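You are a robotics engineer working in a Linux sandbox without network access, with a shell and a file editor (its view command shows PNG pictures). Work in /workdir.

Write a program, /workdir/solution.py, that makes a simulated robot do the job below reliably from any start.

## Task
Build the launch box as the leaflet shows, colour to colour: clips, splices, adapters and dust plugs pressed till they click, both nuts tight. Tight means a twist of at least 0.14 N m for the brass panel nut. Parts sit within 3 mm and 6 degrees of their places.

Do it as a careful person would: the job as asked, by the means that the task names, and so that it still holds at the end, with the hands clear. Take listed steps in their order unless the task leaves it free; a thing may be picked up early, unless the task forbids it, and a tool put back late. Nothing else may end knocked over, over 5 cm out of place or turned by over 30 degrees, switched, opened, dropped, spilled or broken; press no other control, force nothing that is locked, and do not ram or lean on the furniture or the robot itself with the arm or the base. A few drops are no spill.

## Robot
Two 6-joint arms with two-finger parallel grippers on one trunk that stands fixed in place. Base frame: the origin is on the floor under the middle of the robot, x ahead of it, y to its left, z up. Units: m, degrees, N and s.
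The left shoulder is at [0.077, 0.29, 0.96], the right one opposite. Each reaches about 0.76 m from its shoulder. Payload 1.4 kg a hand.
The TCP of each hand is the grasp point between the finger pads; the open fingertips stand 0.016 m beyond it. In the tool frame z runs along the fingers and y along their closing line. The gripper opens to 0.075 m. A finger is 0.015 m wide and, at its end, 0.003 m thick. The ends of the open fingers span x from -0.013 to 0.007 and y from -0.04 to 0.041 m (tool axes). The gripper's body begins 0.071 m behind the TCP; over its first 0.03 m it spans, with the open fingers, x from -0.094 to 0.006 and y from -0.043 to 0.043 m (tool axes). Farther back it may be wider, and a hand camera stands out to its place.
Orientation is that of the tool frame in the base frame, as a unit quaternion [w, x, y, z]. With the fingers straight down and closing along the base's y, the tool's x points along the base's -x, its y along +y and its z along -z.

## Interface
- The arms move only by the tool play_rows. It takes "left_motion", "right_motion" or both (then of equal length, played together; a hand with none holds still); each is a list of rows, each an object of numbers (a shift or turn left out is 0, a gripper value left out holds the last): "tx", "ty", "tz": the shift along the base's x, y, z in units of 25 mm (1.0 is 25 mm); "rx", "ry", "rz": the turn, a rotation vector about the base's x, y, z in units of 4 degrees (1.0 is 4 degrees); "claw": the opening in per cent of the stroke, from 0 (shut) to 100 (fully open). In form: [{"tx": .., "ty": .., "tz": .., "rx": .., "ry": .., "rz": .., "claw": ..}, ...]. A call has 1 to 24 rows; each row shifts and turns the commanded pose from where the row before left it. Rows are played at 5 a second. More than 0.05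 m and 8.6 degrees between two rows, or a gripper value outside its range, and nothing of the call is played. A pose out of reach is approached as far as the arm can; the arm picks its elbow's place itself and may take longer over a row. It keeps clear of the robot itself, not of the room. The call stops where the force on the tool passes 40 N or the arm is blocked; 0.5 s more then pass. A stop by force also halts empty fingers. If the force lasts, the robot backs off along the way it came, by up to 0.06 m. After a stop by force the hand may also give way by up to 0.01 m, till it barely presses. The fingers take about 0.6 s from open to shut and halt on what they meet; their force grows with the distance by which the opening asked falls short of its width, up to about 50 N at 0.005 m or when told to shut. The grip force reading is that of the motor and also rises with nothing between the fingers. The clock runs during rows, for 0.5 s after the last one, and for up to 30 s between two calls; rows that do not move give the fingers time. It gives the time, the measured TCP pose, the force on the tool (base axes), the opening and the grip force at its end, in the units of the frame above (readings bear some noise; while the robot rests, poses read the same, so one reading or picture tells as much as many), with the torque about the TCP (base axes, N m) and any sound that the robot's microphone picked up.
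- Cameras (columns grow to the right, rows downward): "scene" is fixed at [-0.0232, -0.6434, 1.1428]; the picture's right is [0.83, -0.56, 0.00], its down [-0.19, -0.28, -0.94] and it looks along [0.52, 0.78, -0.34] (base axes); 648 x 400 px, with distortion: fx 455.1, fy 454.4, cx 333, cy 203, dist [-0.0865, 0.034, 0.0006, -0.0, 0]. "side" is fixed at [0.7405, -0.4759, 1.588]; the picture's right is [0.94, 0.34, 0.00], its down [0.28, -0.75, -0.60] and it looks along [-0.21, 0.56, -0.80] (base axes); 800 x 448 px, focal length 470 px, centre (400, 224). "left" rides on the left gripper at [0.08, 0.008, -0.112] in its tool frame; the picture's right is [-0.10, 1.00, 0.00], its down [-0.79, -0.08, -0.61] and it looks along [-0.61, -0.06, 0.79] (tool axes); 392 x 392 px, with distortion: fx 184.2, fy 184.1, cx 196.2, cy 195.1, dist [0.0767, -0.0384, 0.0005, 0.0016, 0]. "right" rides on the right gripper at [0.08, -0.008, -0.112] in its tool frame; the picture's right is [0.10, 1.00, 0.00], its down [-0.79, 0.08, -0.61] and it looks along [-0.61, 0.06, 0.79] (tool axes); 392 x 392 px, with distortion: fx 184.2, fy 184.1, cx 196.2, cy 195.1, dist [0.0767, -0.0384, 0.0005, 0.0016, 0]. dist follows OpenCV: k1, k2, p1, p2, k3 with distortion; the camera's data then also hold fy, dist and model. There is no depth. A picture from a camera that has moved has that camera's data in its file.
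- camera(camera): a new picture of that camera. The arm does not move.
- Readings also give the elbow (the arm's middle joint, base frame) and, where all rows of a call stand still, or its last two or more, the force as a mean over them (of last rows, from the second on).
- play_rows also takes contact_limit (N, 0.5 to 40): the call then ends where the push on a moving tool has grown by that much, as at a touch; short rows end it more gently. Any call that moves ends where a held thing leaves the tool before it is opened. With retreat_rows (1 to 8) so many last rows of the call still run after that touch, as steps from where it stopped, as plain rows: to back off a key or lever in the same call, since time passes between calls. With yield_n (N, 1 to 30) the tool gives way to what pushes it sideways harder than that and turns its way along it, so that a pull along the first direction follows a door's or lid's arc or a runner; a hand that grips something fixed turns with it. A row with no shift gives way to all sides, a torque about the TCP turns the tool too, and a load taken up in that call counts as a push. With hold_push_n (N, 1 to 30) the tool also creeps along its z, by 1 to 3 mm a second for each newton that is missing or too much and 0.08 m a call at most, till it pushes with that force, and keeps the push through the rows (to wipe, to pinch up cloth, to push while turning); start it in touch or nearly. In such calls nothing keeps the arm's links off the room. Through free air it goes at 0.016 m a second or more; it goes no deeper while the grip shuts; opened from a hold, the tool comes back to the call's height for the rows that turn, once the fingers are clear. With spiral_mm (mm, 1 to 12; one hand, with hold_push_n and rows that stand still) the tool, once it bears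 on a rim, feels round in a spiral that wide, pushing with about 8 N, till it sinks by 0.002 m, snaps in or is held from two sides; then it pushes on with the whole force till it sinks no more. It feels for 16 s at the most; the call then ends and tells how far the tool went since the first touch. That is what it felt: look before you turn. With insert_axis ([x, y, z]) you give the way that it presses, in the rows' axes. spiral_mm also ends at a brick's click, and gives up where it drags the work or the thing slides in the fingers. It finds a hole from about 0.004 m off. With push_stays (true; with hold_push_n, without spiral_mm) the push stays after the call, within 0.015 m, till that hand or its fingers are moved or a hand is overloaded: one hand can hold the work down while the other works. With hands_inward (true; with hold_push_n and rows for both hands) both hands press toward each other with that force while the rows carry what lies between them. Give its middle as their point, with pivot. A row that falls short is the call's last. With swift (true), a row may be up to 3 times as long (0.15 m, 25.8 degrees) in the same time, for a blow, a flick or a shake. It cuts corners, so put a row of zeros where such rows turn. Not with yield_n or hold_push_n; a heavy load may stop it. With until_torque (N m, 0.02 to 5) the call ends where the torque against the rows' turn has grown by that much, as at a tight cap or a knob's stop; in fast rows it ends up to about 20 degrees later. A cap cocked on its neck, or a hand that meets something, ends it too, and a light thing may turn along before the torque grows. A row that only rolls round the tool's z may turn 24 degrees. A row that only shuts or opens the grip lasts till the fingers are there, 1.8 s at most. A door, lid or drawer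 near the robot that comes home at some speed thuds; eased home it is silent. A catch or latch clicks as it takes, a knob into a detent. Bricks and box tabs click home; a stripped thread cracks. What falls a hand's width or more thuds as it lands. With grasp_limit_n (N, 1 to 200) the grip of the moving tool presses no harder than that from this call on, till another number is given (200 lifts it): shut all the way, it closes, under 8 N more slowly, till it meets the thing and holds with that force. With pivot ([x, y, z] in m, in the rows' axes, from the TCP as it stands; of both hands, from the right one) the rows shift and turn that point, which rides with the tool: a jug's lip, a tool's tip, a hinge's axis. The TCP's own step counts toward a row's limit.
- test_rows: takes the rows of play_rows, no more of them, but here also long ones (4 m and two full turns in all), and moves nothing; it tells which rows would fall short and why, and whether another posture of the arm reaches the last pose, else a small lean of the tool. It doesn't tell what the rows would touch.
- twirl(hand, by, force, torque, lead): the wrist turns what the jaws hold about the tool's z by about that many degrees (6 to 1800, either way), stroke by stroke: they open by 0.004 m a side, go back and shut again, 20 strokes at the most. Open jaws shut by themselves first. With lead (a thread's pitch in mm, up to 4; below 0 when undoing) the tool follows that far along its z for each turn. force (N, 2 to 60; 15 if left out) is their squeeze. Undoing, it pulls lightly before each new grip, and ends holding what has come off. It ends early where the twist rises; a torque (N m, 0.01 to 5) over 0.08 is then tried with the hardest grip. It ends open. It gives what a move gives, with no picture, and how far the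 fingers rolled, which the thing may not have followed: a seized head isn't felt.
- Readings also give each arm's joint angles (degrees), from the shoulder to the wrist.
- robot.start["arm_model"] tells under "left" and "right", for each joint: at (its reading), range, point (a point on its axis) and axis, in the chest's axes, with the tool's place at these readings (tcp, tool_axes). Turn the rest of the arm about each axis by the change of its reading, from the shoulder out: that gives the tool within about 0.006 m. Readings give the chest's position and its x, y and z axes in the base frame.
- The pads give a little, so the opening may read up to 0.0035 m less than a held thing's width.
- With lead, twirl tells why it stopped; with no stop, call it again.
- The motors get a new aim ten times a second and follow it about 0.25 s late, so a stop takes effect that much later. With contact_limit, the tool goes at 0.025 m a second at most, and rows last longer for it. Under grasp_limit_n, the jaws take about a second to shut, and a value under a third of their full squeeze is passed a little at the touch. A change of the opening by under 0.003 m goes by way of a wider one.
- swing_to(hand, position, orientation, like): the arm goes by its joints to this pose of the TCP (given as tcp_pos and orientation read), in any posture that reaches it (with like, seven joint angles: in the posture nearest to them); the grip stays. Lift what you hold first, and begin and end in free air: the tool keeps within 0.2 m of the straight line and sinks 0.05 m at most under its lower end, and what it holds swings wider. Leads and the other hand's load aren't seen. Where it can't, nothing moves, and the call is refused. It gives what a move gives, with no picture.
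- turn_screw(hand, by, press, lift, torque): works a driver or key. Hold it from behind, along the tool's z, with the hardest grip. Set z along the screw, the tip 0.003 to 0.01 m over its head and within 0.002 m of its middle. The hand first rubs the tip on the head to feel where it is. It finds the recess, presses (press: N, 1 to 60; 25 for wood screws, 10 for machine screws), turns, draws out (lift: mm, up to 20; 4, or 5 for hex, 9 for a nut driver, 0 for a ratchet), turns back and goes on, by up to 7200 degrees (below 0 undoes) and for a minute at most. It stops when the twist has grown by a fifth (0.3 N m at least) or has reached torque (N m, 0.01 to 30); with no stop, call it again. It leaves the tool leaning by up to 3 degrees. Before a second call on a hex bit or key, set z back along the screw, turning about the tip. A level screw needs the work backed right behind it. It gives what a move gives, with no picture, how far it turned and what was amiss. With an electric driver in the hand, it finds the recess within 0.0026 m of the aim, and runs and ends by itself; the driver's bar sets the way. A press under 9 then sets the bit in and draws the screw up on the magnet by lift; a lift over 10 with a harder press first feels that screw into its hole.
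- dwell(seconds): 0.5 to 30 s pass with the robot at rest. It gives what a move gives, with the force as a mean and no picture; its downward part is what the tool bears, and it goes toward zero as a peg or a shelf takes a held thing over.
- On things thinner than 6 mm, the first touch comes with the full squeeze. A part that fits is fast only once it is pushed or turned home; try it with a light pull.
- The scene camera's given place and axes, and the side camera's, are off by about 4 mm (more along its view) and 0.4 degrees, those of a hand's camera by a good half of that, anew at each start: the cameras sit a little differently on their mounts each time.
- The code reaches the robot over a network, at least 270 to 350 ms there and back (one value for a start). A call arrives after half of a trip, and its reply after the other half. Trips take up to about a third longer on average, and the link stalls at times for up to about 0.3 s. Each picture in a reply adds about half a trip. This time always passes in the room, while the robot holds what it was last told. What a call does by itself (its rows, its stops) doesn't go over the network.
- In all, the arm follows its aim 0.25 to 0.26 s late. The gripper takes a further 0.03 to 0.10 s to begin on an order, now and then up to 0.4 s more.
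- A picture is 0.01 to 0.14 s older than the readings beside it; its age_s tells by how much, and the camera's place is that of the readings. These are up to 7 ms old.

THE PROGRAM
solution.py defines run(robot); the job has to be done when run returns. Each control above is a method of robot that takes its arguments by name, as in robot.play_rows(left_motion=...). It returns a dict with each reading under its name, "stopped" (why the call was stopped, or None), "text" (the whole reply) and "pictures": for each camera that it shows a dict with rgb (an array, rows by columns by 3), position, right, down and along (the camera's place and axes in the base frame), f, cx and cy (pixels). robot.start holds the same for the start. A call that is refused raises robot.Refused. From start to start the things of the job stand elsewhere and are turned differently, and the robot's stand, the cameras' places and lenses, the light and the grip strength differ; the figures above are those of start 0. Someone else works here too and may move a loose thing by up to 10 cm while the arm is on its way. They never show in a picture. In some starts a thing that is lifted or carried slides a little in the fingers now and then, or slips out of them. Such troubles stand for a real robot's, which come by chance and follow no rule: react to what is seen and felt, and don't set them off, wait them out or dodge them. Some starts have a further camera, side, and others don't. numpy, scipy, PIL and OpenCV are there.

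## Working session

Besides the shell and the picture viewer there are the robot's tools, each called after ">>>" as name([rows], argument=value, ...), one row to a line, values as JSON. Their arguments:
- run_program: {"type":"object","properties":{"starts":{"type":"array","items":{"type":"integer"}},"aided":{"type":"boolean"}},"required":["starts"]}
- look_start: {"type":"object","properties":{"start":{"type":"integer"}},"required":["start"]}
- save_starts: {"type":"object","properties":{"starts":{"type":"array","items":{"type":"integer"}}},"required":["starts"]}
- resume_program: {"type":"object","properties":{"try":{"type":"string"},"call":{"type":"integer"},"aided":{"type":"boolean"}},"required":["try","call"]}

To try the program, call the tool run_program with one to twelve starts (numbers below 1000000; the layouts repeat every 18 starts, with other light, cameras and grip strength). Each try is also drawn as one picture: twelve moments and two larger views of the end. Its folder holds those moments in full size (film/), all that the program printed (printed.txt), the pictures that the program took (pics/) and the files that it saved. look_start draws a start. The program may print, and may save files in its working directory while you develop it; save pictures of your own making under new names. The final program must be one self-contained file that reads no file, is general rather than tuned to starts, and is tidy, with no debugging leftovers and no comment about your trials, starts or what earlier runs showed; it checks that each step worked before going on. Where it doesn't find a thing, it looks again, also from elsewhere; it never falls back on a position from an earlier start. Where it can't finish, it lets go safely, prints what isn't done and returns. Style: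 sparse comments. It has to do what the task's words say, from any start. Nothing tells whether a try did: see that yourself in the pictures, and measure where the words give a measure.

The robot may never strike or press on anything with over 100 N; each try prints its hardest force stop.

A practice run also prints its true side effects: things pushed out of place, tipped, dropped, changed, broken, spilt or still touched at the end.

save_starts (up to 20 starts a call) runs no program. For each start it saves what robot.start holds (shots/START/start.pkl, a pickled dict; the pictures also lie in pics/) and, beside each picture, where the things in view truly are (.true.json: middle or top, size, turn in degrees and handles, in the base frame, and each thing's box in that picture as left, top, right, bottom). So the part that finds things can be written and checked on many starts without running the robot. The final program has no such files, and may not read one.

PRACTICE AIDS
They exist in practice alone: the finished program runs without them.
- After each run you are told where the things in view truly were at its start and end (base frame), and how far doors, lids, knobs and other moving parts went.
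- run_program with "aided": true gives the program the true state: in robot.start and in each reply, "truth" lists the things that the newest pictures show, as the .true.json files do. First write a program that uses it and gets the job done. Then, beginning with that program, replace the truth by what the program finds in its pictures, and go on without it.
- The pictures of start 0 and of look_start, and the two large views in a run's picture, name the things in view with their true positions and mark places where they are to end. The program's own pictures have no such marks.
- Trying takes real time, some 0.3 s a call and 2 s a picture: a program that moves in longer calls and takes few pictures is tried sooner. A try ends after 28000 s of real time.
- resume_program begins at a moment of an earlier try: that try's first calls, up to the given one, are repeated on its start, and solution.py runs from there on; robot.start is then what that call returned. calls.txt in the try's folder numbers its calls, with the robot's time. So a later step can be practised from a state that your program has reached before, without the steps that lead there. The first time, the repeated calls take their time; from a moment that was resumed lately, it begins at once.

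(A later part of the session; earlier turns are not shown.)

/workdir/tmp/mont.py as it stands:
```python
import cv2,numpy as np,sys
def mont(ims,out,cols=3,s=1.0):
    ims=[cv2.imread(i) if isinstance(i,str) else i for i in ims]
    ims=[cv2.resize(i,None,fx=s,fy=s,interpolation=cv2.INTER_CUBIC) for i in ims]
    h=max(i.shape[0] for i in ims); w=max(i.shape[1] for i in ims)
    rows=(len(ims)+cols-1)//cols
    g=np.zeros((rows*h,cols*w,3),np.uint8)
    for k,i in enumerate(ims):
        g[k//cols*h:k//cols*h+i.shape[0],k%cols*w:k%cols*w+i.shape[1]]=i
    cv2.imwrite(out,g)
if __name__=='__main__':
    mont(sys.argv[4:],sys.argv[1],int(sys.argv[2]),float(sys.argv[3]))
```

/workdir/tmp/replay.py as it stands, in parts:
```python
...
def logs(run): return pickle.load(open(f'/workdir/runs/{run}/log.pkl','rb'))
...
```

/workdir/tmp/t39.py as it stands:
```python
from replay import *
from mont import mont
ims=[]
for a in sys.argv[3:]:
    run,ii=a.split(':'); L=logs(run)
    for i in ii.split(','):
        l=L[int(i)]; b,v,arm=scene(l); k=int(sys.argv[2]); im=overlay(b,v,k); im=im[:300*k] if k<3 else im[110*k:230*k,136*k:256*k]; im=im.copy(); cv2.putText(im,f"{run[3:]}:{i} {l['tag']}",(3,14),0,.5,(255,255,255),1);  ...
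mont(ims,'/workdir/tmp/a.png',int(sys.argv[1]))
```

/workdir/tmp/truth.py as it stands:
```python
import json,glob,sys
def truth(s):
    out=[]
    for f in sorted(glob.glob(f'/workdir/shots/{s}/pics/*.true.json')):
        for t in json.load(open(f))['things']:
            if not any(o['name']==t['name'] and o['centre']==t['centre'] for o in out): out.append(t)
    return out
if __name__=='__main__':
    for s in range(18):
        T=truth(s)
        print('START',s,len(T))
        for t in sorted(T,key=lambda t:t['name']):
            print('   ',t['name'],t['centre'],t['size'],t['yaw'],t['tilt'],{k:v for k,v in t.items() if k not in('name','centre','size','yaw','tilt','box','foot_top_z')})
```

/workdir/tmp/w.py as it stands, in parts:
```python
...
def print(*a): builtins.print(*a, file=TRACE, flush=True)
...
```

>>> run_program(starts=[36,37,40,48,50,52,38,41,42,44,45,46], aided=true)

```text
start 36: the program ran to its end; ended at 2188 s after 1383 calls; force stops 0; side effects: none; picture: runs/033_start36/film.png
truly, at the start (base frame, m): launch case middle [0.587, 0.083, 0.769], turned -80.0 degrees; yellow launch spool middle [0.39, 0.32, 0.753], turned 154.0 degrees; orange launch spool middle [0.405, 0.473, 0.753], turned -49.0 degrees; port panel middle [0.585, 0.349, 0.754], turned -135.0 degrees; hub clip middle [0.38, 0.238, 0.746], turned 68.0 degrees; hub clip middle [0.39, 0.155, 0.746], turned -101.0 degrees; mechanical splice middle [0.399, -0.186, 0.743], turned 56.0 degrees; mechanical splice middle [0.444, 0.084, 0.743], turned 27.0 degrees; brass panel nut middle [0.469, -0.077, 0.749], turned -30.0 degrees; brass panel nut middle [0.392, -0.131, 0.749], turned -114.0 degrees; blue panel adapter middle [0.708, -0.075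, 0.753], turned 51.0 degrees; blue dust plug middle [0.393, 0.051, 0.75], turned -171.0 degrees; green panel adapter middle [0.471, 0.137, 0.753], turned 31.0 degrees; green dust plug middle [0.417, -0.323, 0.75], turned 64.0 degrees; beige panel adapter middle [0.7, 0.007, 0.753], turned 86.0 degrees; beige dust plug middle [0.655, -0.247, 0.75], turned 67.0 degrees
truly, at the end (base frame, m): launch case middle [0.432, 0.485, 0.769], turned -87.0 degrees; yellow launch spool middle [0.454, 0.533, 0.757], turned -79.0 degrees; orange launch spool middle [0.459, 0.44, 0.757], turned -38.0 degrees; port panel middle [0.432, 0.486, 0.804], turned -87.0 degrees; hub clip middle [0.459, 0.441, 0.777], turned 24.0 degrees; hub clip middle [0.454, 0.532, 0.777], turned 12.0 degrees; mechanical splice middle [0.398, 0.447, 0.76], turned 93.0 degrees; mechanical splice middle [0.394, 0.519, 0.76], turned 92.0 degrees; brass panel nut middle [0.423, 0.397, 0.802], turned 93.0 degrees; brass panel nut middle [0.414, 0.572, 0.802], turned -58.0 degrees; blue panel adapter middle [0.391, 0.538, 0.794], turned 93.0 degrees; blue dust plug middle [0.391, 0.538, 0.81], turned -87.0 degrees; green panel adapter middle [0.393, 0.502, 0.794], turned 93.0 degrees; green dust plug middle [0.393, 0.502, 0.81], turned -87.0 degrees; beige panel adapter middle [0.395, 0.466, 0.794], turned -88.0 degrees; beige dust plug middle [0.395, 0.466, 0.81], turned 93.0 degrees
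troubles 1 last teal dust plug

start 37: the program ran to its end; ended at 2155 s after 1332 calls; force stops 0; side effects: none; picture: runs/033_start37/film.png
truly, at the start (base frame, m): launch case middle [0.562, 0.121, 0.769], turned 5.0 degrees; yellow launch spool middle [0.547, 0.462, 0.753], turned -111.0 degrees; orange launch spool middle [0.362, 0.275, 0.753], turned -56.0 degrees; port panel middle [0.527, 0.296, 0.754], turned -176.0 degrees; hub clip middle [0.428, 0.423, 0.746], turned 132.0 degrees; hub clip middle [0.41, -0.25, 0.746], turned 173.0 degrees; mechanical splice middle [0.339, -0.022, 0.743], turned -53.0 degrees; mechanical splice middle [0.369, -0.16, 0.743], turned 84.0 degrees; brass panel nut middle [0.406, 0.138, 0.749], turned 123.0 degrees; brass panel nut middle [0.668, -0.1, 0.749], turned -178.0 degrees; blue panel adapter middle [0.593, -0.229, 0.753], turned 48.0 degrees; blue dust plug middle [0.426, -0.163, 0.756], turned 89.0 degrees; green panel adapter middle [0.606, -0.058, 0.753], turned 171.0 degrees; green dust plug middle [0.32, -0.119, 0.75], turned 140.0 degrees; beige panel adapter middle [0.674, -0.019, 0.753], turned -133.0 degrees; beige dust plug middle [0.412, -0.292, 0.75], turned -34.0 degrees
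truly, at the end (base frame, m): launch case middle [0.4, 0.496, 0.769], turned -71.0 degrees; yellow launch spool middle [0.408, 0.547, 0.757], turned -113.0 degrees; orange launch spool middle [0.439, 0.461, 0.757], turned -28.0 degrees; port panel middle [0.399, 0.496, 0.804], turned -70.0 degrees; hub clip middle [0.407, 0.548, 0.777], turned -110.0 degrees; hub clip middle [0.438, 0.461, 0.777], turned -72.0 degrees; mechanical splice middle [0.354, 0.518, 0.76], turned 110.0 degrees; mechanical splice middle [0.378, 0.45, 0.76], turned -70.0 degrees; brass panel nut middle [0.358, 0.574, 0.802], turned -50.0 degrees; brass panel nut middle [0.416, 0.409, 0.802], turned 26.0 degrees; blue panel adapter middle [0.346, 0.534, 0.794], turned 110.0 degrees; blue dust plug middle [0.379, -0.17, 0.745], turned -17.0 degrees; green panel adapter middle [0.358, 0.5, 0.794], turned -71.0 degrees; green dust plug middle [0.32, -0.119, 0.75], turned 140.0 degrees; beige panel adapter middle [0.37, 0.466, 0.794], turned 110.0 degrees; beige dust plug middle [0.412, -0.292, 0.75], turned -34.0 degrees
troubles 10 last blue dust plug

start 40: the program ran to its end; ended at 2026 s after 1305 calls; force stops 0; side effects: none; picture: runs/033_start40/film.png
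truly, at the start (base frame, m): launch case middle [0.533, 0.164, 0.769], turned 64.0 degrees; yellow launch spool middle [0.41, 0.503, 0.753], turned -47.0 degrees; orange launch spool middle [0.388, 0.345, 0.753], turned -89.0 degrees; port panel middle [0.582, 0.413, 0.754], turned -159.0 degrees; hub clip middle [0.35, 0.426, 0.746], turned 37.0 degrees; hub clip middle [0.37, -0.058, 0.746], turned 74.0 degrees; mechanical splice middle [0.363, 0.256, 0.743], turned 145.0 degrees; mechanical splice middle [0.436, -0.042, 0.743], turned -73.0 degrees; brass panel nut middle [0.394, -0.005, 0.749], turned -80.0 degrees; brass panel nut middle [0.651, -0.174, 0.749], turned -45.0 degrees; blue panel adapter middle [0.431, -0.207, 0.753], turned -176.0 degrees; blue dust plug middle [0.345, 0.002, 0.75], turned 23.0 degrees; green panel adapter middle [0.439, -0.164, 0.753], turned -172.0 degrees; green dust plug middle [0.689, -0.179, 0.75], turned -97.0 degrees; beige panel adapter middle [0.503, -0.209, 0.753], turned 62.0 degrees; beige dust plug middle [0.55, -0.063, 0.757], turned 100.0 degrees
truly, at the end (base frame, m): launch case middle [0.443, 0.267, 0.769], turned 112.0 degrees; yellow launch spool middle [0.438, 0.216, 0.757], turned -71.0 degrees; orange launch spool middle [0.404, 0.3, 0.757], turned -102.0 degrees; port panel middle [0.443, 0.266, 0.804], turned 112.0 degrees; hub clip middle [0.438, 0.215, 0.777], turned -77.0 degrees; hub clip middle [0.403, 0.3, 0.777], turned 133.0 degrees; mechanical splice middle [0.49, 0.247, 0.76], turned 113.0 degrees; mechanical splice middle [0.462, 0.314, 0.76], turned 113.0 degrees; brass panel nut middle [0.489, 0.19, 0.802], turned -53.0 degrees; brass panel nut middle [0.422, 0.353, 0.802], turned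 20.0 degrees; blue panel adapter middle [0.498, 0.23, 0.794], turned -68.0 degrees; blue dust plug middle [0.498, 0.23, 0.81], turned -69.0 degrees; green panel adapter middle [0.485, 0.264, 0.794], turned 111.0 degrees; green dust plug middle [0.485, 0.264, 0.81], turned -69.0 degrees; beige panel adapter middle [0.471, 0.297, 0.794], turned -69.0 degrees; beige dust plug middle [0.471, 0.297, 0.81], turned -69.0 degrees
troubles 0 last teal dust plug

start 48: the program ran to its end; ended at 2762 s after 1965 calls; force stops 0; side effects: none; picture: runs/033_start48/film.png
truly, at the start (base frame, m): launch case middle [0.543, -0.053, 0.769], turned -88.0 degrees; yellow launch spool middle [0.466, 0.258, 0.753], turned 67.0 degrees; orange launch spool middle [0.424, 0.153, 0.753], turned 1.0 degrees; port panel middle [0.631, 0.211, 0.754], turned -93.0 degrees; hub clip middle [0.434, -0.196, 0.746], turned 129.0 degrees; hub clip middle [0.656, -0.102, 0.746], turned -19.0 degrees; mechanical splice middle [0.413, -0.03, 0.743], turned -43.0 degrees; mechanical splice middle [0.638, -0.221, 0.743], turned -17.0 degrees; brass panel nut middle [0.526, -0.423, 0.749], turned -49.0 degrees; brass panel nut middle [0.39, -0.4, 0.749], turned -115.0 degrees; blue panel adapter middle [0.392, -0.313, 0.753], turned 48.0 degrees; blue dust plug middle [0.559, -0.209, 0.757], turned -172.0 degrees; green panel adapter middle [0.626, -0.294, 0.753], turned 11.0 degrees; green dust plug middle [0.449, -0.388, 0.75], turned -169.0 degrees; beige panel adapter middle [0.456, -0.271, 0.753], turned 38.0 degrees; beige dust plug middle [0.441, -0.329, 0.75], turned -41.0 degrees
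truly, at the end (base frame, m): launch case middle [0.461, 0.428, 0.769], turned -73.0 degrees; yellow launch spool middle [0.471, 0.479, 0.757], turned 148.0 degrees; orange launch spool middle [0.498, 0.391, 0.757], turned 81.0 degrees; port panel middle [0.461, 0.428, 0.804], turned -73.0 degrees; hub clip middle [0.47, 0.479, 0.777], turned -159.0 degrees; hub clip middle [0.497, 0.391, 0.777], turned -44.0 degrees; mechanical splice middle [0.416, 0.451, 0.76], turned 106.0 degrees; mechanical splice middle [0.437, 0.382, 0.76], turned -73.0 degrees; brass panel nut middle [0.473, 0.339, 0.802], turned -42.0 degrees; brass panel nut middle [0.421, 0.507, 0.802], turned 81.0 degrees; blue panel adapter middle [0.409, 0.468, 0.794], turned 107.0 degrees; blue dust plug middle [0.409, 0.468, 0.81], turned -73.0 degrees; green panel adapter middle [0.42, 0.434, 0.794], turned 107.0 degrees; green dust plug middle [0.42, 0.434, 0.81], turned 107.0 degrees; beige panel adapter middle [0.43, 0.399, 0.794], turned -74.0 degrees; beige dust plug middle [0.43, 0.399, 0.81], turned 107.0 degrees
troubles 4 last teal dust plug

start 50: the program ran to its end; ended at 2054 s after 1320 calls; force stops 0; side effects: none; picture: runs/033_start50/film.png
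truly, at the start (base frame, m): launch case middle [0.549, 0.153, 0.769], turned -90.0 degrees; yellow launch spool middle [0.428, 0.45, 0.753], turned -3.0 degrees; orange launch spool middle [0.371, 0.336, 0.753], turned -88.0 degrees; port panel middle [0.594, 0.452, 0.754], turned -52.0 degrees; hub clip middle [0.425, 0.219, 0.746], turned 79.0 degrees; hub clip middle [0.343, 0.076, 0.746], turned 23.0 degrees; mechanical splice middle [0.52, -0.017, 0.749], turned -98.0 degrees; mechanical splice middle [0.688, 0.028, 0.743], turned 44.0 degrees; brass panel nut middle [0.439, -0.047, 0.749], turned 94.0 degrees; brass panel nut middle [0.474, -0.16, 0.749], turned 66.0 degrees; blue panel adapter middle [0.438, 0.007, 0.753], turned 15.0 degrees; blue dust plug middle [0.374, 0.03, 0.75], turned 95.0 degrees; green panel adapter middle [0.396, -0.039, 0.753], turned 93.0 degrees; green dust plug middle [0.708, 0.203, 0.75], turned -10.0 degrees; beige panel adapter middle [0.42, -0.103, 0.753], turned 125.0 degrees; beige dust plug middle [0.639, 0.017, 0.75], turned 51.0 degrees
truly, at the end (base frame, m): launch case middle [0.462, 0.239, 0.769], turned -105.0 degrees; yellow launch spool middle [0.497, 0.278, 0.757], turned 36.0 degrees; orange launch spool middle [0.474, 0.189, 0.757], turned -16.0 degrees; port panel middle [0.462, 0.24, 0.804], turned -105.0 degrees; hub clip middle [0.497, 0.278, 0.777], turned 13.0 degrees; hub clip middle [0.473, 0.189, 0.777], turned -32.0 degrees; mechanical splice middle [0.436, 0.283, 0.76], turned 76.0 degrees; mechanical splice middle [0.418, 0.214, 0.76], turned -104.0 degrees; brass panel nut middle [0.471, 0.328, 0.802], turned -42.0 degrees; brass panel nut middle [0.426, 0.158, 0.802], turned 48.0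 degrees; blue panel adapter middle [0.439, 0.302, 0.794], turned 75.0 degrees; blue dust plug middle [0.439, 0.302, 0.81], turned -105.0 degrees; green panel adapter middle [0.429, 0.267, 0.794], turned -104.0 degrees; green dust plug middle [0.429, 0.267, 0.81], turned 77.0 degrees; beige panel adapter middle [0.42, 0.232, 0.794], turned 75.0 degrees; beige dust plug middle [0.42, 0.232, 0.81], turned 76.0 degrees
troubles 1 last teal dust plug

start 52: the program ran to its end; ended at 2128 s after 1338 calls; force stops 0; side effects: none; picture: runs/033_start52/film.png
truly, at the start (base frame, m): launch case middle [0.631, 0.035, 0.769], turned -78.0 degrees; yellow launch spool middle [0.436, 0.131, 0.753], turned 2.0 degrees; orange launch spool middle [0.419, 0.431, 0.753], turned -77.0 degrees; port panel middle [0.615, 0.263, 0.754], turned -171.0 degrees; hub clip middle [0.381, 0.228, 0.746], turned -62.0 degrees; hub clip middle [0.464, 0.066, 0.746], turned -34.0 degrees; mechanical splice middle [0.511, 0.125, 0.743], turned 129.0 degrees; mechanical splice middle [0.635, -0.173, 0.743], turned 109.0 degrees; brass panel nut middle [0.73, -0.178, 0.749], turned 74.0 degrees; brass panel nut middle [0.487, -0.025, 0.749], turned -9.0 degrees; blue panel adapter middle [0.432, -0.078, 0.753], turned 59.0 degrees; blue dust plug middle [0.58, -0.323, 0.75], turned 77.0 degrees; green panel adapter middle [0.414, -0.146, 0.753], turned 40.0 degrees; green dust plug middle [0.414, 0.071, 0.75], turned 79.0 degrees; beige panel adapter middle [0.547, -0.346, 0.753], turned 67.0 degrees; beige dust plug middle [0.374, -0.223, 0.75], turned -96.0 degrees
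truly, at the end (base frame, m): launch case middle [0.457, 0.435, 0.769], turned -76.0 degrees; yellow launch spool middle [0.469, 0.485, 0.757], turned 126.0 degrees; orange launch spool middle [0.493, 0.396, 0.757], turned -95.0 degrees; port panel middle [0.457, 0.435, 0.804], turned -76.0 degrees; hub clip middle [0.469, 0.485, 0.777], turned 52.0 degrees; hub clip middle [0.492, 0.396, 0.777], turned 104.0 degrees; mechanical splice middle [0.414, 0.461, 0.76], turned -76.0 degrees; mechanical splice middle [0.431, 0.391, 0.76], turned 104.0 degrees; brass panel nut middle [0.465, 0.346, 0.802], turned -67.0 degrees; brass panel nut middle [0.422, 0.517, 0.802], turned -127.0 degrees; blue panel adapter middle [0.407, 0.478, 0.794], turned 103.0 degrees; blue dust plug middle [0.407, 0.478, 0.81], turned 104.0 degrees; green panel adapter middle [0.416, 0.443, 0.794], turned 103.0 degrees; green dust plug middle [0.416, 0.443, 0.81], turned -76.0 degrees; beige panel adapter middle [0.425, 0.408, 0.794], turned -76.0 degrees; beige dust plug middle [0.425, 0.408, 0.81], turned 104.0 degrees
troubles 5 last teal dust plug

start 38: the program ran to its end; ended at 2436 s after 1653 calls; force stops 0; side effects: none; picture: runs/033_start38/film.png
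truly, at the start (base frame, m): launch case middle [0.551, 0.071, 0.769], turned 2.0 degrees; yellow launch spool middle [0.404, 0.229, 0.753], turned 57.0 degrees; orange launch spool middle [0.39, 0.122, 0.753], turned 104.0 degrees; port panel middle [0.535, 0.314, 0.754], turned -94.0 degrees; hub clip middle [0.395, 0.039, 0.746], turned -119.0 degrees; hub clip middle [0.325, 0.111, 0.746], turned -178.0 degrees; mechanical splice middle [0.429, -0.042, 0.743], turned -83.0 degrees; mechanical splice middle [0.535, -0.051, 0.743], turned -159.0 degrees; brass panel nut middle [0.615, -0.097, 0.749], turned 140.0 degrees; brass panel nut middle [0.407, -0.187, 0.749], turned -49.0 degrees; blue panel adapter middle [0.392, -0.319, 0.753], turned 72.0 degrees; blue dust plug middle [0.637, -0.216, 0.75], turned -139.0 degrees; green panel adapter middle [0.505, -0.396, 0.753], turned 102.0 degrees; green dust plug middle [0.428, -0.139, 0.75], turned 100.0 degrees; beige panel adapter middle [0.365, -0.244, 0.753], turned 136.0 degrees; beige dust plug middle [0.395, -0.366, 0.75], turned 57.0 degrees
truly, at the end (base frame, m): launch case middle [0.396, 0.468, 0.769], turned 91.0 degrees; yellow launch spool middle [0.373, 0.422, 0.757], turned 9.0 degrees; orange launch spool middle [0.372, 0.513, 0.757], turned 135.0 degrees; port panel middle [0.396, 0.468, 0.804], turned 91.0 degrees; hub clip middle [0.372, 0.513, 0.777], turned 109.0 degrees; hub clip middle [0.373, 0.421, 0.777], turned 139.0 degrees; mechanical splice middle [0.433, 0.432, 0.76], turned 91.0 degrees; mechanical splice middle [0.432, 0.504, 0.76], turned -89.0 degrees; brass panel nut middle [0.409, 0.556, 0.802], turned 14.0 degrees; brass panel nut middle [0.412, 0.38, 0.802],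 turned 59.0 degrees; blue panel adapter middle [0.435, 0.414, 0.794], turned -89.0 degrees; blue dust plug middle [0.435, 0.414, 0.81], turned 90.0 degrees; green panel adapter middle [0.434, 0.45, 0.794], turned 90.0 degrees; green dust plug middle [0.434, 0.45, 0.81], turned -90.0 degrees; beige panel adapter middle [0.434, 0.486, 0.794], turned -89.0 degrees; beige dust plug middle [0.434, 0.486, 0.81], turned 90.0 degrees
troubles 2 last teal dust plug

start 41: the program ran to its end; ended at 2138 s after 1316 calls; force stops 0; side effects: none; picture: runs/033_start41/film.png
truly, at the start (base frame, m): launch case middle [0.546, 0.114, 0.769], turned -89.0 degrees; yellow launch spool middle [0.397, 0.496, 0.753], turned -15.0 degrees; orange launch spool middle [0.396, 0.193, 0.753], turned -174.0 degrees; port panel middle [0.577, 0.442, 0.754], turned -139.0 degrees; hub clip middle [0.368, -0.023, 0.746], turned 45.0 degrees; hub clip middle [0.406, 0.267, 0.746], turned -17.0 degrees; mechanical splice middle [0.492, -0.155, 0.743], turned -85.0 degrees; mechanical splice middle [0.654, 0.294, 0.743], turned -112.0 degrees; brass panel nut middle [0.396, -0.272, 0.749], turned 100.0 degrees; brass panel nut middle [0.657, -0.241, 0.749], turned -27.0 degrees; blue panel adapter middle [0.656, -0.041, 0.753], turned 132.0 degrees; blue dust plug middle [0.443, -0.198, 0.75], turned -178.0 degrees; green panel adapter middle [0.469, -0.044, 0.753], turned 18.0 degrees; green dust plug middle [0.392, -0.064, 0.75], turned 75.0 degrees; beige panel adapter middle [0.462, -0.086, 0.753], turned 160.0 degrees; beige dust plug middle [0.642, -0.14, 0.75], turned 150.0 degrees
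truly, at the end (base frame, m): launch case middle [0.443, 0.215, 0.769], turned -101.0 degrees; yellow launch spool middle [0.475, 0.255, 0.757], turned -7.0 degrees; orange launch spool middle [0.457, 0.165, 0.757], turned -150.0 degrees; port panel middle [0.442, 0.214, 0.804], turned -102.0 degrees; hub clip middle [0.457, 0.165, 0.777], turned 81.0 degrees; hub clip middle [0.475, 0.255, 0.777], turned -10.0 degrees; mechanical splice middle [0.414, 0.257, 0.76], turned 79.0 degrees; mechanical splice middle [0.4, 0.187, 0.76], turned 80.0 degrees; brass panel nut middle [0.446, 0.304, 0.802], turned -96.0 degrees; brass panel nut middle [0.412, 0.131, 0.802], turned -165.0 degrees; blue panel adapter middle [0.416, 0.275, 0.794], turned -102.0 degrees; blue dust plug middle [0.416, 0.275, 0.81], turned -102.0 degrees; green panel adapter middle [0.409, 0.24, 0.794], turned 78.0 degrees; green dust plug middle [0.409, 0.24, 0.81], turned -100.0 degrees; beige panel adapter middle [0.401, 0.204, 0.794], turned 78.0 degrees; beige dust plug middle [0.401, 0.204, 0.81], turned -102.0 degrees
troubles 1 last teal dust plug

start 42: the program ran to its end; ended at 2223 s after 1496 calls; force stops 0; side effects: none; picture: runs/033_start42/film.png
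truly, at the start (base frame, m): launch case middle [0.545, 0.181, 0.769], turned -86.0 degrees; yellow launch spool middle [0.436, 0.499, 0.753], turned -42.0 degrees; orange launch spool middle [0.448, 0.339, 0.753], turned -12.0 degrees; port panel middle [0.61, 0.435, 0.754], turned 67.0 degrees; hub clip middle [0.685, 0.11, 0.746], turned -69.0 degrees; hub clip middle [0.417, 0.207, 0.746], turned 55.0 degrees; mechanical splice middle [0.694, 0.185, 0.743], turned -67.0 degrees; mechanical splice middle [0.446, -0.02, 0.756], turned 1.0 degrees; brass panel nut middle [0.487, -0.242, 0.749], turned 100.0 degrees; brass panel nut middle [0.407, -0.211, 0.749], turned 87.0 degrees; blue panel adapter middle [0.696, -0.118, 0.753], turned -169.0 degrees; blue dust plug middle [0.385, -0.119, 0.75], turned 8.0 degrees; green panel adapter middle [0.377, 0.266, 0.753], turned 35.0 degrees; green dust plug middle [0.618, -0.115, 0.75], turned -58.0 degrees; beige panel adapter middle [0.464, 0.024, 0.746], turned 17.0 degrees; beige dust plug middle [0.372, 0.211, 0.75], turned 62.0 degrees
truly, at the end (base frame, m): launch case middle [0.435, 0.406, 0.769], turned 91.0 degrees; yellow launch spool middle [0.412, 0.36, 0.757], turned -143.0 degrees; orange launch spool middle [0.409, 0.452, 0.757], turned 39.0 degrees; port panel middle [0.434, 0.407, 0.804], turned 91.0 degrees; hub clip middle [0.41, 0.452, 0.777], turned 40.0 degrees; hub clip middle [0.412, 0.36, 0.777], turned -24.0 degrees; mechanical splice middle [0.472, 0.371, 0.76], turned -89.0 degrees; mechanical splice middle [0.47, 0.443, 0.76], turned -88.0 degrees; brass panel nut middle [0.447, 0.494, 0.802], turned -97.0 degrees; brass panel nut middle [0.451, 0.318, 0.802], turned -115.0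 degrees; blue panel adapter middle [0.473, 0.354, 0.794], turned 92.0 degrees; blue dust plug middle [0.473, 0.354, 0.81], turned 92.0 degrees; green panel adapter middle [0.472, 0.39, 0.794], turned 92.0 degrees; green dust plug middle [0.472, 0.39, 0.81], turned 92.0 degrees; beige panel adapter middle [0.472, 0.426, 0.794], turned -89.0 degrees; beige dust plug middle [0.472, 0.426, 0.81], turned 91.0 degrees
troubles 4 last teal dust plug

start 44: the program ran to its end; ended at 2052 s after 1354 calls; force stops 0; side effects: none; picture: runs/033_start44/film.png
truly, at the start (base frame, m): launch case middle [0.539, 0.146, 0.769], turned 172.0 degrees; yellow launch spool middle [0.422, 0.287, 0.753], turned -55.0 degrees; orange launch spool middle [0.341, 0.411, 0.753], turned 0.0 degrees; port panel middle [0.509, 0.422, 0.754], turned -178.0 degrees; hub clip middle [0.336, -0.033, 0.746], turned -28.0 degrees; hub clip middle [0.456, -0.004, 0.746], turned 0.0 degrees; mechanical splice middle [0.344, 0.132, 0.743], turned 33.0 degrees; mechanical splice middle [0.448, -0.264, 0.743], turned -165.0 degrees; brass panel nut middle [0.358, -0.103, 0.749], turned 173.0 degrees; brass panel nut middle [0.596, -0.162, 0.749], turned -102.0 degrees; blue panel adapter middle [0.38, 0.214, 0.753], turned -138.0 degrees; blue dust plug middle [0.381, -0.034, 0.75], turned 67.0 degrees; green panel adapter middle [0.566, 0.009, 0.753], turned -170.0 degrees; green dust plug middle [0.298, -0.094, 0.75], turned -167.0 degrees; beige panel adapter middle [0.634, -0.094, 0.753], turned 116.0 degrees; beige dust plug middle [0.493, 0.006, 0.75], turned 69.0 degrees
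truly, at the end (base frame, m): launch case middle [0.48, 0.229, 0.769], turned -96.0 degrees; yellow launch spool middle [0.509, 0.273, 0.757], turned 56.0 degrees; orange launch spool middle [0.5, 0.182, 0.757], turned -14.0 degrees; port panel middle [0.48, 0.23, 0.804], turned -96.0 degrees; hub clip middle [0.509, 0.273, 0.777], turned 17.0 degrees; hub clip middle [0.5, 0.181, 0.777], turned 40.0 degrees; mechanical splice middle [0.448, 0.269, 0.76], turned -96.0 degrees; brass panel nut middle [0.475, 0.318, 0.802], turned -149.0 degrees; brass panel nut middle [0.458, 0.143, 0.802], turned 58.0 degrees; blue panel adapter middle [0.448, 0.287, 0.794], turned -96.0 degrees; blue dust plug middle [0.448, 0.287, 0.81], turned -96.0 degrees; green panel adapter middle [0.445, 0.251, 0.794], turned -97.0 degrees; green dust plug middle [0.445, 0.251, 0.81], turned -95.0 degrees; beige panel adapter middle [0.441, 0.216, 0.794], turned 85.0 degrees; beige dust plug middle [0.441, 0.216, 0.81], turned 84.0 degrees; teal panel adapter middle [0.437, 0.18, 0.794], turned -96.0 degrees
troubles 1 last teal dust plug

start 45: the program ran to its end; ended at 2096 s after 1359 calls; force stops 0; side effects: none; picture: runs/033_start45/film.png
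truly, at the start (base frame, m): launch case middle [0.552, 0.17, 0.769], turned -91.0 degrees; yellow launch spool middle [0.514, 0.467, 0.753], turned -14.0 degrees; orange launch spool middle [0.414, 0.471, 0.753], turned -16.0 degrees; port panel middle [0.742, 0.483, 0.754], turned -91.0 degrees; hub clip middle [0.639, 0.336, 0.746], turned 86.0 degrees; hub clip middle [0.701, 0.243, 0.746], turned 23.0 degrees; mechanical splice middle [0.697, 0.271, 0.743], turned -36.0 degrees; mechanical splice middle [0.451, 0.23, 0.743], turned -103.0 degrees; brass panel nut middle [0.415, -0.066, 0.749], turned -17.0 degrees; brass panel nut middle [0.468, 0.005, 0.749], turned -102.0 degrees; blue panel adapter middle [0.398, -0.017, 0.753], turned 25.0 degrees; blue dust plug middle [0.658, 0.128, 0.75], turned -91.0 degrees; green panel adapter middle [0.397, -0.18, 0.753], turned -52.0 degrees; green dust plug middle [0.731, -0.085, 0.75], turned -109.0 degrees; beige panel adapter middle [0.671, -0.117, 0.753], turned -170.0 degrees; beige dust plug middle [0.727, 0.005, 0.75], turned 53.0 degrees
truly, at the end (base frame, m): launch case middle [0.459, 0.283, 0.769], turned -86.0 degrees; yellow launch spool middle [0.481, 0.33, 0.757], turned -121.0 degrees; orange launch spool middle [0.487, 0.239, 0.757], turned -88.0 degrees; port panel middle [0.459, 0.283, 0.804], turned -86.0 degrees; hub clip middle [0.48, 0.33, 0.777], turned 79.0 degrees; hub clip middle [0.486, 0.239, 0.777], turned -179.0 degrees; mechanical splice middle [0.426, 0.245, 0.76], turned -87.0 degrees; mechanical splice middle [0.421, 0.316, 0.76], turned 94.0 degrees; brass panel nut middle [0.451, 0.194, 0.802], turned -16.0 degrees; brass panel nut middle [0.44, 0.37, 0.802], turned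 -61.0 degrees; blue panel adapter middle [0.418, 0.334, 0.794], turned 95.0 degrees; blue dust plug middle [0.418, 0.334, 0.81], turned -87.0 degrees; green panel adapter middle [0.42, 0.298, 0.794], turned -87.0 degrees; green dust plug middle [0.42, 0.298, 0.81], turned -87.0 degrees; beige panel adapter middle [0.423, 0.262, 0.794], turned -86.0 degrees; beige dust plug middle [0.739, 0.027, 0.746], turned -103.0 degrees
troubles 2 last beige dust plug

start 46: the program ran to its end; ended at 2061 s after 1308 calls; force stops 0; side effects: none; picture: runs/033_start46/film.png
truly, at the start (base frame, m): launch case middle [0.493, 0.204, 0.769], turned 91.0 degrees; yellow launch spool middle [0.43, 0.589, 0.753], turned 175.0 degrees; orange launch spool middle [0.374, 0.364, 0.753], turned -128.0 degrees; port panel middle [0.558, 0.411, 0.754], turned -3.0 degrees; hub clip middle [0.305, 0.307, 0.746], turned -1.0 degrees; hub clip middle [0.376, 0.221, 0.746], turned -62.0 degrees; mechanical splice middle [0.434, -0.064, 0.743], turned 128.0 degrees; mechanical splice middle [0.603, 0.212, 0.743], turned 140.0 degrees; brass panel nut middle [0.331, 0.059, 0.749], turned 21.0 degrees; brass panel nut middle [0.358, 0.274, 0.749], turned 28.0 degrees; blue panel adapter middle [0.628, -0.012, 0.753], turned 164.0 degrees; blue dust plug middle [0.501, -0.018, 0.757], turned -85.0 degrees; green panel adapter middle [0.528, -0.21, 0.753], turned -180.0 degrees; green dust plug middle [0.53, -0.139, 0.75], turned -104.0 degrees; beige panel adapter middle [0.597, 0.067, 0.753], turned -168.0 degrees; beige dust plug middle [0.459, -0.149, 0.75], turned -142.0 degrees
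truly, at the end (base frame, m): launch case middle [0.485, 0.292, 0.769], turned -93.0 degrees; yellow launch spool middle [0.512, 0.337, 0.757], turned -145.0 degrees; orange launch spool middle [0.507, 0.245, 0.757], turned -128.0 degrees; port panel middle [0.485, 0.292, 0.804], turned -94.0 degrees; hub clip middle [0.512, 0.336, 0.777], turned 70.0 degrees; hub clip middle [0.506, 0.245, 0.777], turned -46.0 degrees; mechanical splice middle [0.447, 0.258, 0.76], turned -93.0 degrees; mechanical splice middle [0.451, 0.33, 0.76], turned -93.0 degrees; brass panel nut middle [0.466, 0.205, 0.802], turned 125.0 degrees; brass panel nut middle [0.476, 0.381, 0.802], turned 115.0 degrees; blue panel adapter middle [0.451, 0.348, 0.794], turned -94.0 degrees; blue dust plug middle [0.451, 0.348, 0.81], turned 88.0 degrees; green panel adapter middle [0.449, 0.312, 0.794], turned -93.0 degrees; green dust plug middle [0.449, 0.312, 0.81], turned -94.0 degrees; beige panel adapter middle [0.446, 0.276, 0.794], turned 87.0 degrees; beige dust plug middle [0.446, 0.276, 0.81], turned 85.0 degrees
troubles 2 last teal dust plug
```

```bash
cd /workdir; cp -r src tmp/src_033; for s in 36 37 38 40 41 42 44 45 46 48 50 52; do echo "== $s"; grep -E "Trying again|Giving up|Not done|ENOUGH|END|Traceback|CAME|slid|  !.*(force|thud|crack|pop)" runs/033_start$s/trace.txt | cut -c1-110 | uniq -c; done
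```

```text
== 36
      1 Trying again: the plug is not where it was.
      1 END t 2188 calls 1383 cpu 63 pics 342
== 37
      1 Trying again: the left arm stopped: stopped in row 1 (left hand): the held thing left the tool; the commanded 
      1 Trying again: the left arm stopped: stopped in row 14 (left hand): the held thing left the tool; the commanded
      1          slid 2.9 pic 75
      1 Trying again: the case is not where it was.
      1 Trying again: the case has slipped out.
      1 Trying again: the left arm stopped: stopped in row 1 (left hand): the held thing left the tool; the commanded 
      2 Trying again: the case is not where it was.
      3 Trying again: the fingers do not get down beside the plug.
      1 ENOUGH
      1 END t 2155 calls 1332 cpu 71 pics 321
== 38
      1 Trying again: the left arm stopped: stopped in row 12 (left hand): the held thing left the tool; the commanded
      1 Trying again: swing_to was refused: it found no way there; nothing moved.
      1 END t 2436 calls 1652 cpu 74 pics 421
== 40
      1 END t 2026 calls 1305 cpu 57 pics 322
== 41
      1 Trying again: the fingers do not get down beside the splice.
      1 END t 2138 calls 1316 cpu 64 pics 305
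== 42
      1   ! 469 swing_to None ['heard: pop']
      1 Trying again: the fingers have missed the adapter.
      1 Trying again: the adapter is not where it was.
      2 Trying again: the fingers have missed the adapter.
      1 END t 2222 calls 1496 cpu 75 pics 363
== 44
      1 Trying again: the fingers have missed the plug.
      1 END t 2052 calls 1354 cpu 61 pics 311
== 45
      1 Trying again: the seat of the adapter is out of reach.
      1 Trying again: the fingers have missed the plug.
      6 Trying again: no way to move the plug.
      1 Giving up: no way to move the plug.
      1 Not done: beige dust plug, teal dust plug
      1 END t 2096 calls 1359 cpu 66 pics 316
== 46
      1 Trying again: the place for the splice is not free.
      1 Trying again: the splice is not where it was.
      1 END t 2061 calls 1308 cpu 67 pics 322
== 48
      1 Trying again: the clip does not go in.
      1 Trying again: the nut has slipped out.
      1 Trying again: the right arm stopped: stopped in row 1 (right hand): the held thing left the tool; the commande
      1 Trying again: the plug does not go in.
      1 END t 2762 calls 1965 cpu 84 pics 481
== 50
      1 Trying again: the plug is not where it was.
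      1 END t 2054 calls 1320 cpu 60 pics 315
== 52
      1 Trying again: the left arm stopped: stopped in row 2 (left hand): the held thing left the tool; the commanded 
      1 Trying again: the clip is not where it was.
      1 Trying again: the case is not where it was.
      1 Trying again: the seat of the splice is out of reach.
      1 Trying again: the fingers have missed the splice.
      1 END t 2128 calls 1338 cpu 62 pics 314
```

```bash
cd /workdir; sed -n '/do blue dust plug/,$p' runs/033_start37/trace.txt | cut -c1-150 | head -50; echo; sed -n '/do beige dust plug/,$p' runs/033_start45/trace.txt | cut -c1-150 | head -24; ls runs/033_start37/trouble* runs/033_start45/trouble*; grep -A3 "^  case" runs/033_start37/trace.txt | head -2 | cut -c1-1200
```

```text
 2027 #1263 do blue dust plug
 2027 #1263  inspect plug/6(385,-172,0.0 y-14 t103)
            -> True plug/6(384,-172,0.0 y-17 t103)
 2037 #1268  shift plug/6(384,-172,0.0 y-17 t103)
 2037 #1268   take left plug/6(384,-172,0.0 y-17 t103) G(c8.6 p53 o29)
Trying again: the fingers do not get down beside the plug.
 2062 #1281 do blue dust plug
 2062 #1281  bring_case 
 2062 #1281   locate case/None(409,496,0.0 y-71 t0)
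 2068 #1284  inspect plug/6(385,-171,-2.4 y-17 t103)
            -> True plug/6(384,-172,0.0 y-18 t103)
 2079 #1289  shift plug/6(384,-172,0.0 y-18 t103)
 2079 #1289   take left plug/6(384,-172,0.0 y-18 t103) G(c13.8 p53 o29)
Trying again: the fingers do not get down beside the plug.
 2107 #1306 do blue dust plug
 2107 #1306  bring_case 
 2107 #1306   locate case/None(408,495,0.0 y-71 t0)
 2116 #1311  inspect plug/6(384,-171,-2.5 y-18 t103)
            -> True plug/6(383,-171,0.0 y-17 t103)
 2127 #1316  shift plug/6(383,-171,0.0 y-17 t103)
 2127 #1316   take left plug/6(383,-171,0.0 y-17 t103) G(c8.8 p48 o29)
Trying again: the fingers do not get down beside the plug.
 2155 #1332 do blue dust plug
ENOUGH
END t 2155 calls 1332 cpu 71 pics 321

 1930 #1248 do beige dust plug
 1930 #1248  inspect plug/3(730,10,-0.3 y0 t0)
            -> True plug/3(731,9,0.0 y59 t0)
 1937 #1252  shift plug/3(731,9,0.0 y59 t0)
 1937 #1252   take left plug/3(731,9,0.0 y59 t0) G(c16.6 p58 o31)
Trying again: the fingers have missed the plug.
 1970 #1279 do beige dust plug
 1970 #1279  bring_case 
 1970 #1279   locate case/None(461,285,0.0 y-86 t0)
 1974 #1281  inspect plug/3(732,10,-0.6 y59 t0)
            -> False plug/3(732,10,-0.6 y59 t0)
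 1980 #1285  inspect plug/3(740,33,-3.6 y0 t0)
            -> True plug/3(742,32,0.0 y-106 t94)
 1986 #1291  shift plug/3(742,32,0.0 y-106 t94)
Trying again: no way to move the plug.
 1992 #1294 do beige dust plug
 1992 #1294  bring_case 
 1992 #1294   locate case/None(461,286,0.0 y-86 t0)
 1996 #1298  inspect plug/3(742,32,0.0 y-106 t94)
            -> True plug/3(743,32,0.0 y-105 t94)
 2005 #1304  shift plug/3(743,32,0.0 y-105 t94)
Trying again: no way to move the plug.
 2010 #1307 do beige dust plug
 2010 #1307  bring_case 
runs/033_start37/trouble_1278.png
runs/033_start37/trouble_1303.png
runs/033_start37/trouble_1329.png
runs/033_start37/trouble_184.png
runs/033_start37/trouble_217.png
runs/033_start37/trouble_244.png
runs/033_start37/trouble_289.png
runs/033_start37/trouble_291.png
runs/033_start37/trouble_604.png
runs/033_start37/trouble_613.png
runs/033_start45/trouble_1276.png
runs/033_start45/trouble_837.png
  case case/None(569,119,0.0 y4 t0) panel panel/None(534,294,0.0 y-177 t0) 
   spool/2(368,273,8.9 y0 t0) spool/3(553,458,10.2 y0 t0) clip/1(436,420,1.1 y0 t0) nut/3(412,137,3.9 y0 t0) plug/5(478,3,2.8 y0 t0) adapter/3(680,-22,-1.1 y0 t0) plug/4(324,-120,-0.3 y0 t0) plug/6(429,-165,4.0 y0 t0) splice/7(344,-24,-2.1 y0 t0) splice/7(373,-162,-2.1 y0 t0) adapter/4(610,-61,0.2 y0 t0) clip/1(413,-252,-0.6 y0 t0) plug/3(414,-294,-1.3 y0 t0) adapter/5(462,-324,-1.1 y0 t0) adapter/6(597,-232,-3.1 y0 t0) nut/3(672,-103,1.2 y0 t0) tray/None(375,38,0.0 y0 t0) leaflet/None(820,29,0.0 y-7 t0) tray/None(483,-115,0.0 y0 t0)
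```

```bash
cd /workdir/tmp; python3 - <<'E'
from replay import *
for run,n0 in (('033_start37',1263),('033_start45',1248)):
    L=logs(run); print(run,[(i,l['n'],l['tag'].split()[-1]) for i,l in enumerate(L) if n0<=l['n']<n0+36])
L=logs('033_start37'); last=None
for i,l in enumerate(L):
    for t in l['truth'] or []:
        if t['name']=='blue dust plug' and t['centre']!=last: last=t['centre']; print(i,l['n'],l['tag'],t['centre'],t['tilt'],t['yaw'])
E
cat t66.py; sed -n '1276,1283p' ../runs/033_start37/calls.txt | cut -c1-200
```

```text
033_start37 [(304, 1266, 'look_at'), (305, 1268, 'look_at'), (306, 1272, 'sight'), (307, 1275, 'sight'), (308, 1278, 'ti'), (309, 1284, 'look_at'), (310, 1287, 'look_at'), (311, 1289, 'look_at'), (312, 1293, 'sight')]
033_start45 [(288, 1250, 'look_at'), (289, 1252, 'look_at'), (290, 1257, 'sight'), (291, 1263, 'sight'), (292, 1276, 'ti'), (293, 1281, 'look_at'), (294, 1283, 'look_at')]
0 3  look_at [0.426, -0.163, 0.756] 0 89.0
76 251 yellow spool set_down [0.398, -0.17, 0.745] 102 60.0
77 262 yellow spool look_at [0.38, -0.17, 0.745] 102 -14.0
177 635 panel take [0.379, -0.17, 0.745] 102 -17.0
from replay import *
run,a,b=sys.argv[1],int(sys.argv[2]),int(sys.argv[3]); L=logs(run)
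for i,l in enumerate(L):
    if a<=l['n']<=b:
        tr=[(t['name'].split()[-1],np.array(t['centre'])*1e3,t['yaw'],t['tilt']) for t in l['truth'] or [] if any(k in t['name'] for k in sys.argv[4].split(','))]
        print(i,'#%d'%l['n'],l['tag'].split()[-1],'tip',(apply(l['tool'],[0,0,TIP])*1e3).round(1),[(k,round(float(s),2)) for k,M,s in l.get('spot',[])],' '.join('%s(%.0f,%.0f,%.0f y%.0f t%.0f)'%(n,*c,y,t) for n,c,y,t in tr))
1276 2055.8 s swing_to
1277 2056.9 s swing_to
1278 2057.2 s camera
1279 2058.6 s swing_to
1280 2059.8 s play_rows
1281 2061.5 s play_rows
1282 2067.2 s play_rows
1283 2068.4 s play_rows
```

```bash
cd /workdir/tmp; python3 t39.py 4 1 033_start37:305,306,307,308 033_start45:289,290,291,292; cp a.png b.png; python3 t39.py 4 3 033_start37:306,307,308 033_start45:290,291,292;  python3 t66.py 033_start37 1266 1332 plug | cut -c1-170| sed 's/plug([0-9]*,-*[0-9]*,8[0-9]* [^)]*)//g'; python3 t66.py 033_start45 1248 1283 "beige dust" | cut -c1-200
```

```text
304 #1266 look_at tip [ 454.6 -195.1  801.7] [] plug(379,-170,745 y-17 t102) plug(320,-119,750 y140 t0) plug(412,-292,750 y-34 t0)
305 #1268 look_at tip [ 423.1 -180.6  824.7] [] plug(379,-170,745 y-17 t102) plug(320,-119,750 y140 t0) plug(412,-292,750 y-34 t0)
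306 #1272 sight tip [ 388.7 -169.8  771.6] [] plug(379,-170,745 y-17 t102) plug(320,-119,750 y140 t0) plug(412,-292,750 y-34 t0)
307 #1275 sight tip [ 386.9 -173.6  752.3] [] plug(379,-170,745 y-17 t102) plug(320,-119,750 y140 t0) plug(412,-292,750 y-34 t0)
308 #1278 ti tip [ 388.7 -174.4  748.5] [] plug(379,-170,745 y-17 t102) plug(320,-119,750 y140 t0) plug(412,-292,750 y-34 t0)
309 #1284 look_at tip [436.8 424.  900. ] [('panel', 0.94)] plug(379,-170,745 y-17 t102) plug(320,-119,750 y140 t0) plug(412,-292,750 y-34 t0)
310 #1287 look_at tip [ 454.2 -195.1  800.4] [] plug(379,-170,745 y-17 t102) plug(320,-119,750 y140 t0) plug(412,-292,750 y-34 t0)
311 #1289 look_at tip [ 422.6 -180.4  823.3] [] plug(379,-170,745 y-17 t102) plug(320,-119,750 y140 t0) plug(412,-292,750 y-34 t0)
312 #1293 sight tip [ 388.9 -173.3  776.4] [] plug(379,-170,745 y-17 t102) plug(320,-119,750 y140 t0) plug(412,-292,750 y-34 t0)
313 #1299 sight tip [ 387.4 -173.   749.6] [] plug(379,-170,745 y-17 t102) plug(320,-119,750 y140 t0) plug(412,-292,750 y-34 t0)
314 #1303 ti tip [ 388.1 -174.1  747.8] [] plug(379,-170,745 y-17 t102) plug(320,-119,750 y140 t0) plug(412,-292,750 y-34 t0)
315 #1311 look_at tip [436.1 423.  900.4] [('panel', 1.0)] plug(379,-170,745 y-17 t102) plug(320,-119,750 y140 t0) plug(412,-292,750 y-34 t0)
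316 #1314 look_at tip [ 452.6 -194.2  797.1] [] plug(379,-170,745 y-17 t102) plug(320,-119,750 y140 t0) plug(412,-292,750 y-34 t0)
317 #1316 look_at tip [ 422.2 -179.3  822.8] [] plug(379,-170,745 y-17 t102) plug(320,-119,750 y140 t0) plug(412,-292,750 y-34 t0)
318 #1320 sight tip [ 387.4 -169.5  778.8] [] plug(379,-170,745 y-17 t102) plug(320,-119,750 y140 t0) plug(412,-292,750 y-34 t0)
319 #1325 sight tip [ 383.4 -171.7  748.8] [] plug(379,-170,745 y-17 t102) plug(320,-119,750 y140 t0) plug(412,-292,750 y-34 t0)
320 #1329 ti tip [ 386.3 -172.5  748.4] [] plug(379,-170,745 y-17 t102) plug(320,-119,750 y140 t0) plug(412,-292,750 y-34 t0)
288 #1250 look_at tip [665.   29.8 896.2] [] plug(727,5,750 y53 t0)
289 #1252 look_at tip [680.2  23.8 827.2] [] plug(727,5,750 y53 t0)
290 #1257 sight tip [731.    8.3 787.2] [] plug(727,5,750 y53 t0)
291 #1263 sight tip [732.1   0.1 766.7] [] plug(727,5,750 y53 t0)
292 #1276 ti tip [730.3   4.8 759.3] [] plug(739,27,746 y-103 t93)
293 #1281 look_at tip [451.5 208.7 902.7] [('panel', 0.98)] plug(739,27,746 y-103 t93)
294 #1283 look_at tip [667.6  32.6 899. ] [] plug(739,27,746 y-103 t93)
```

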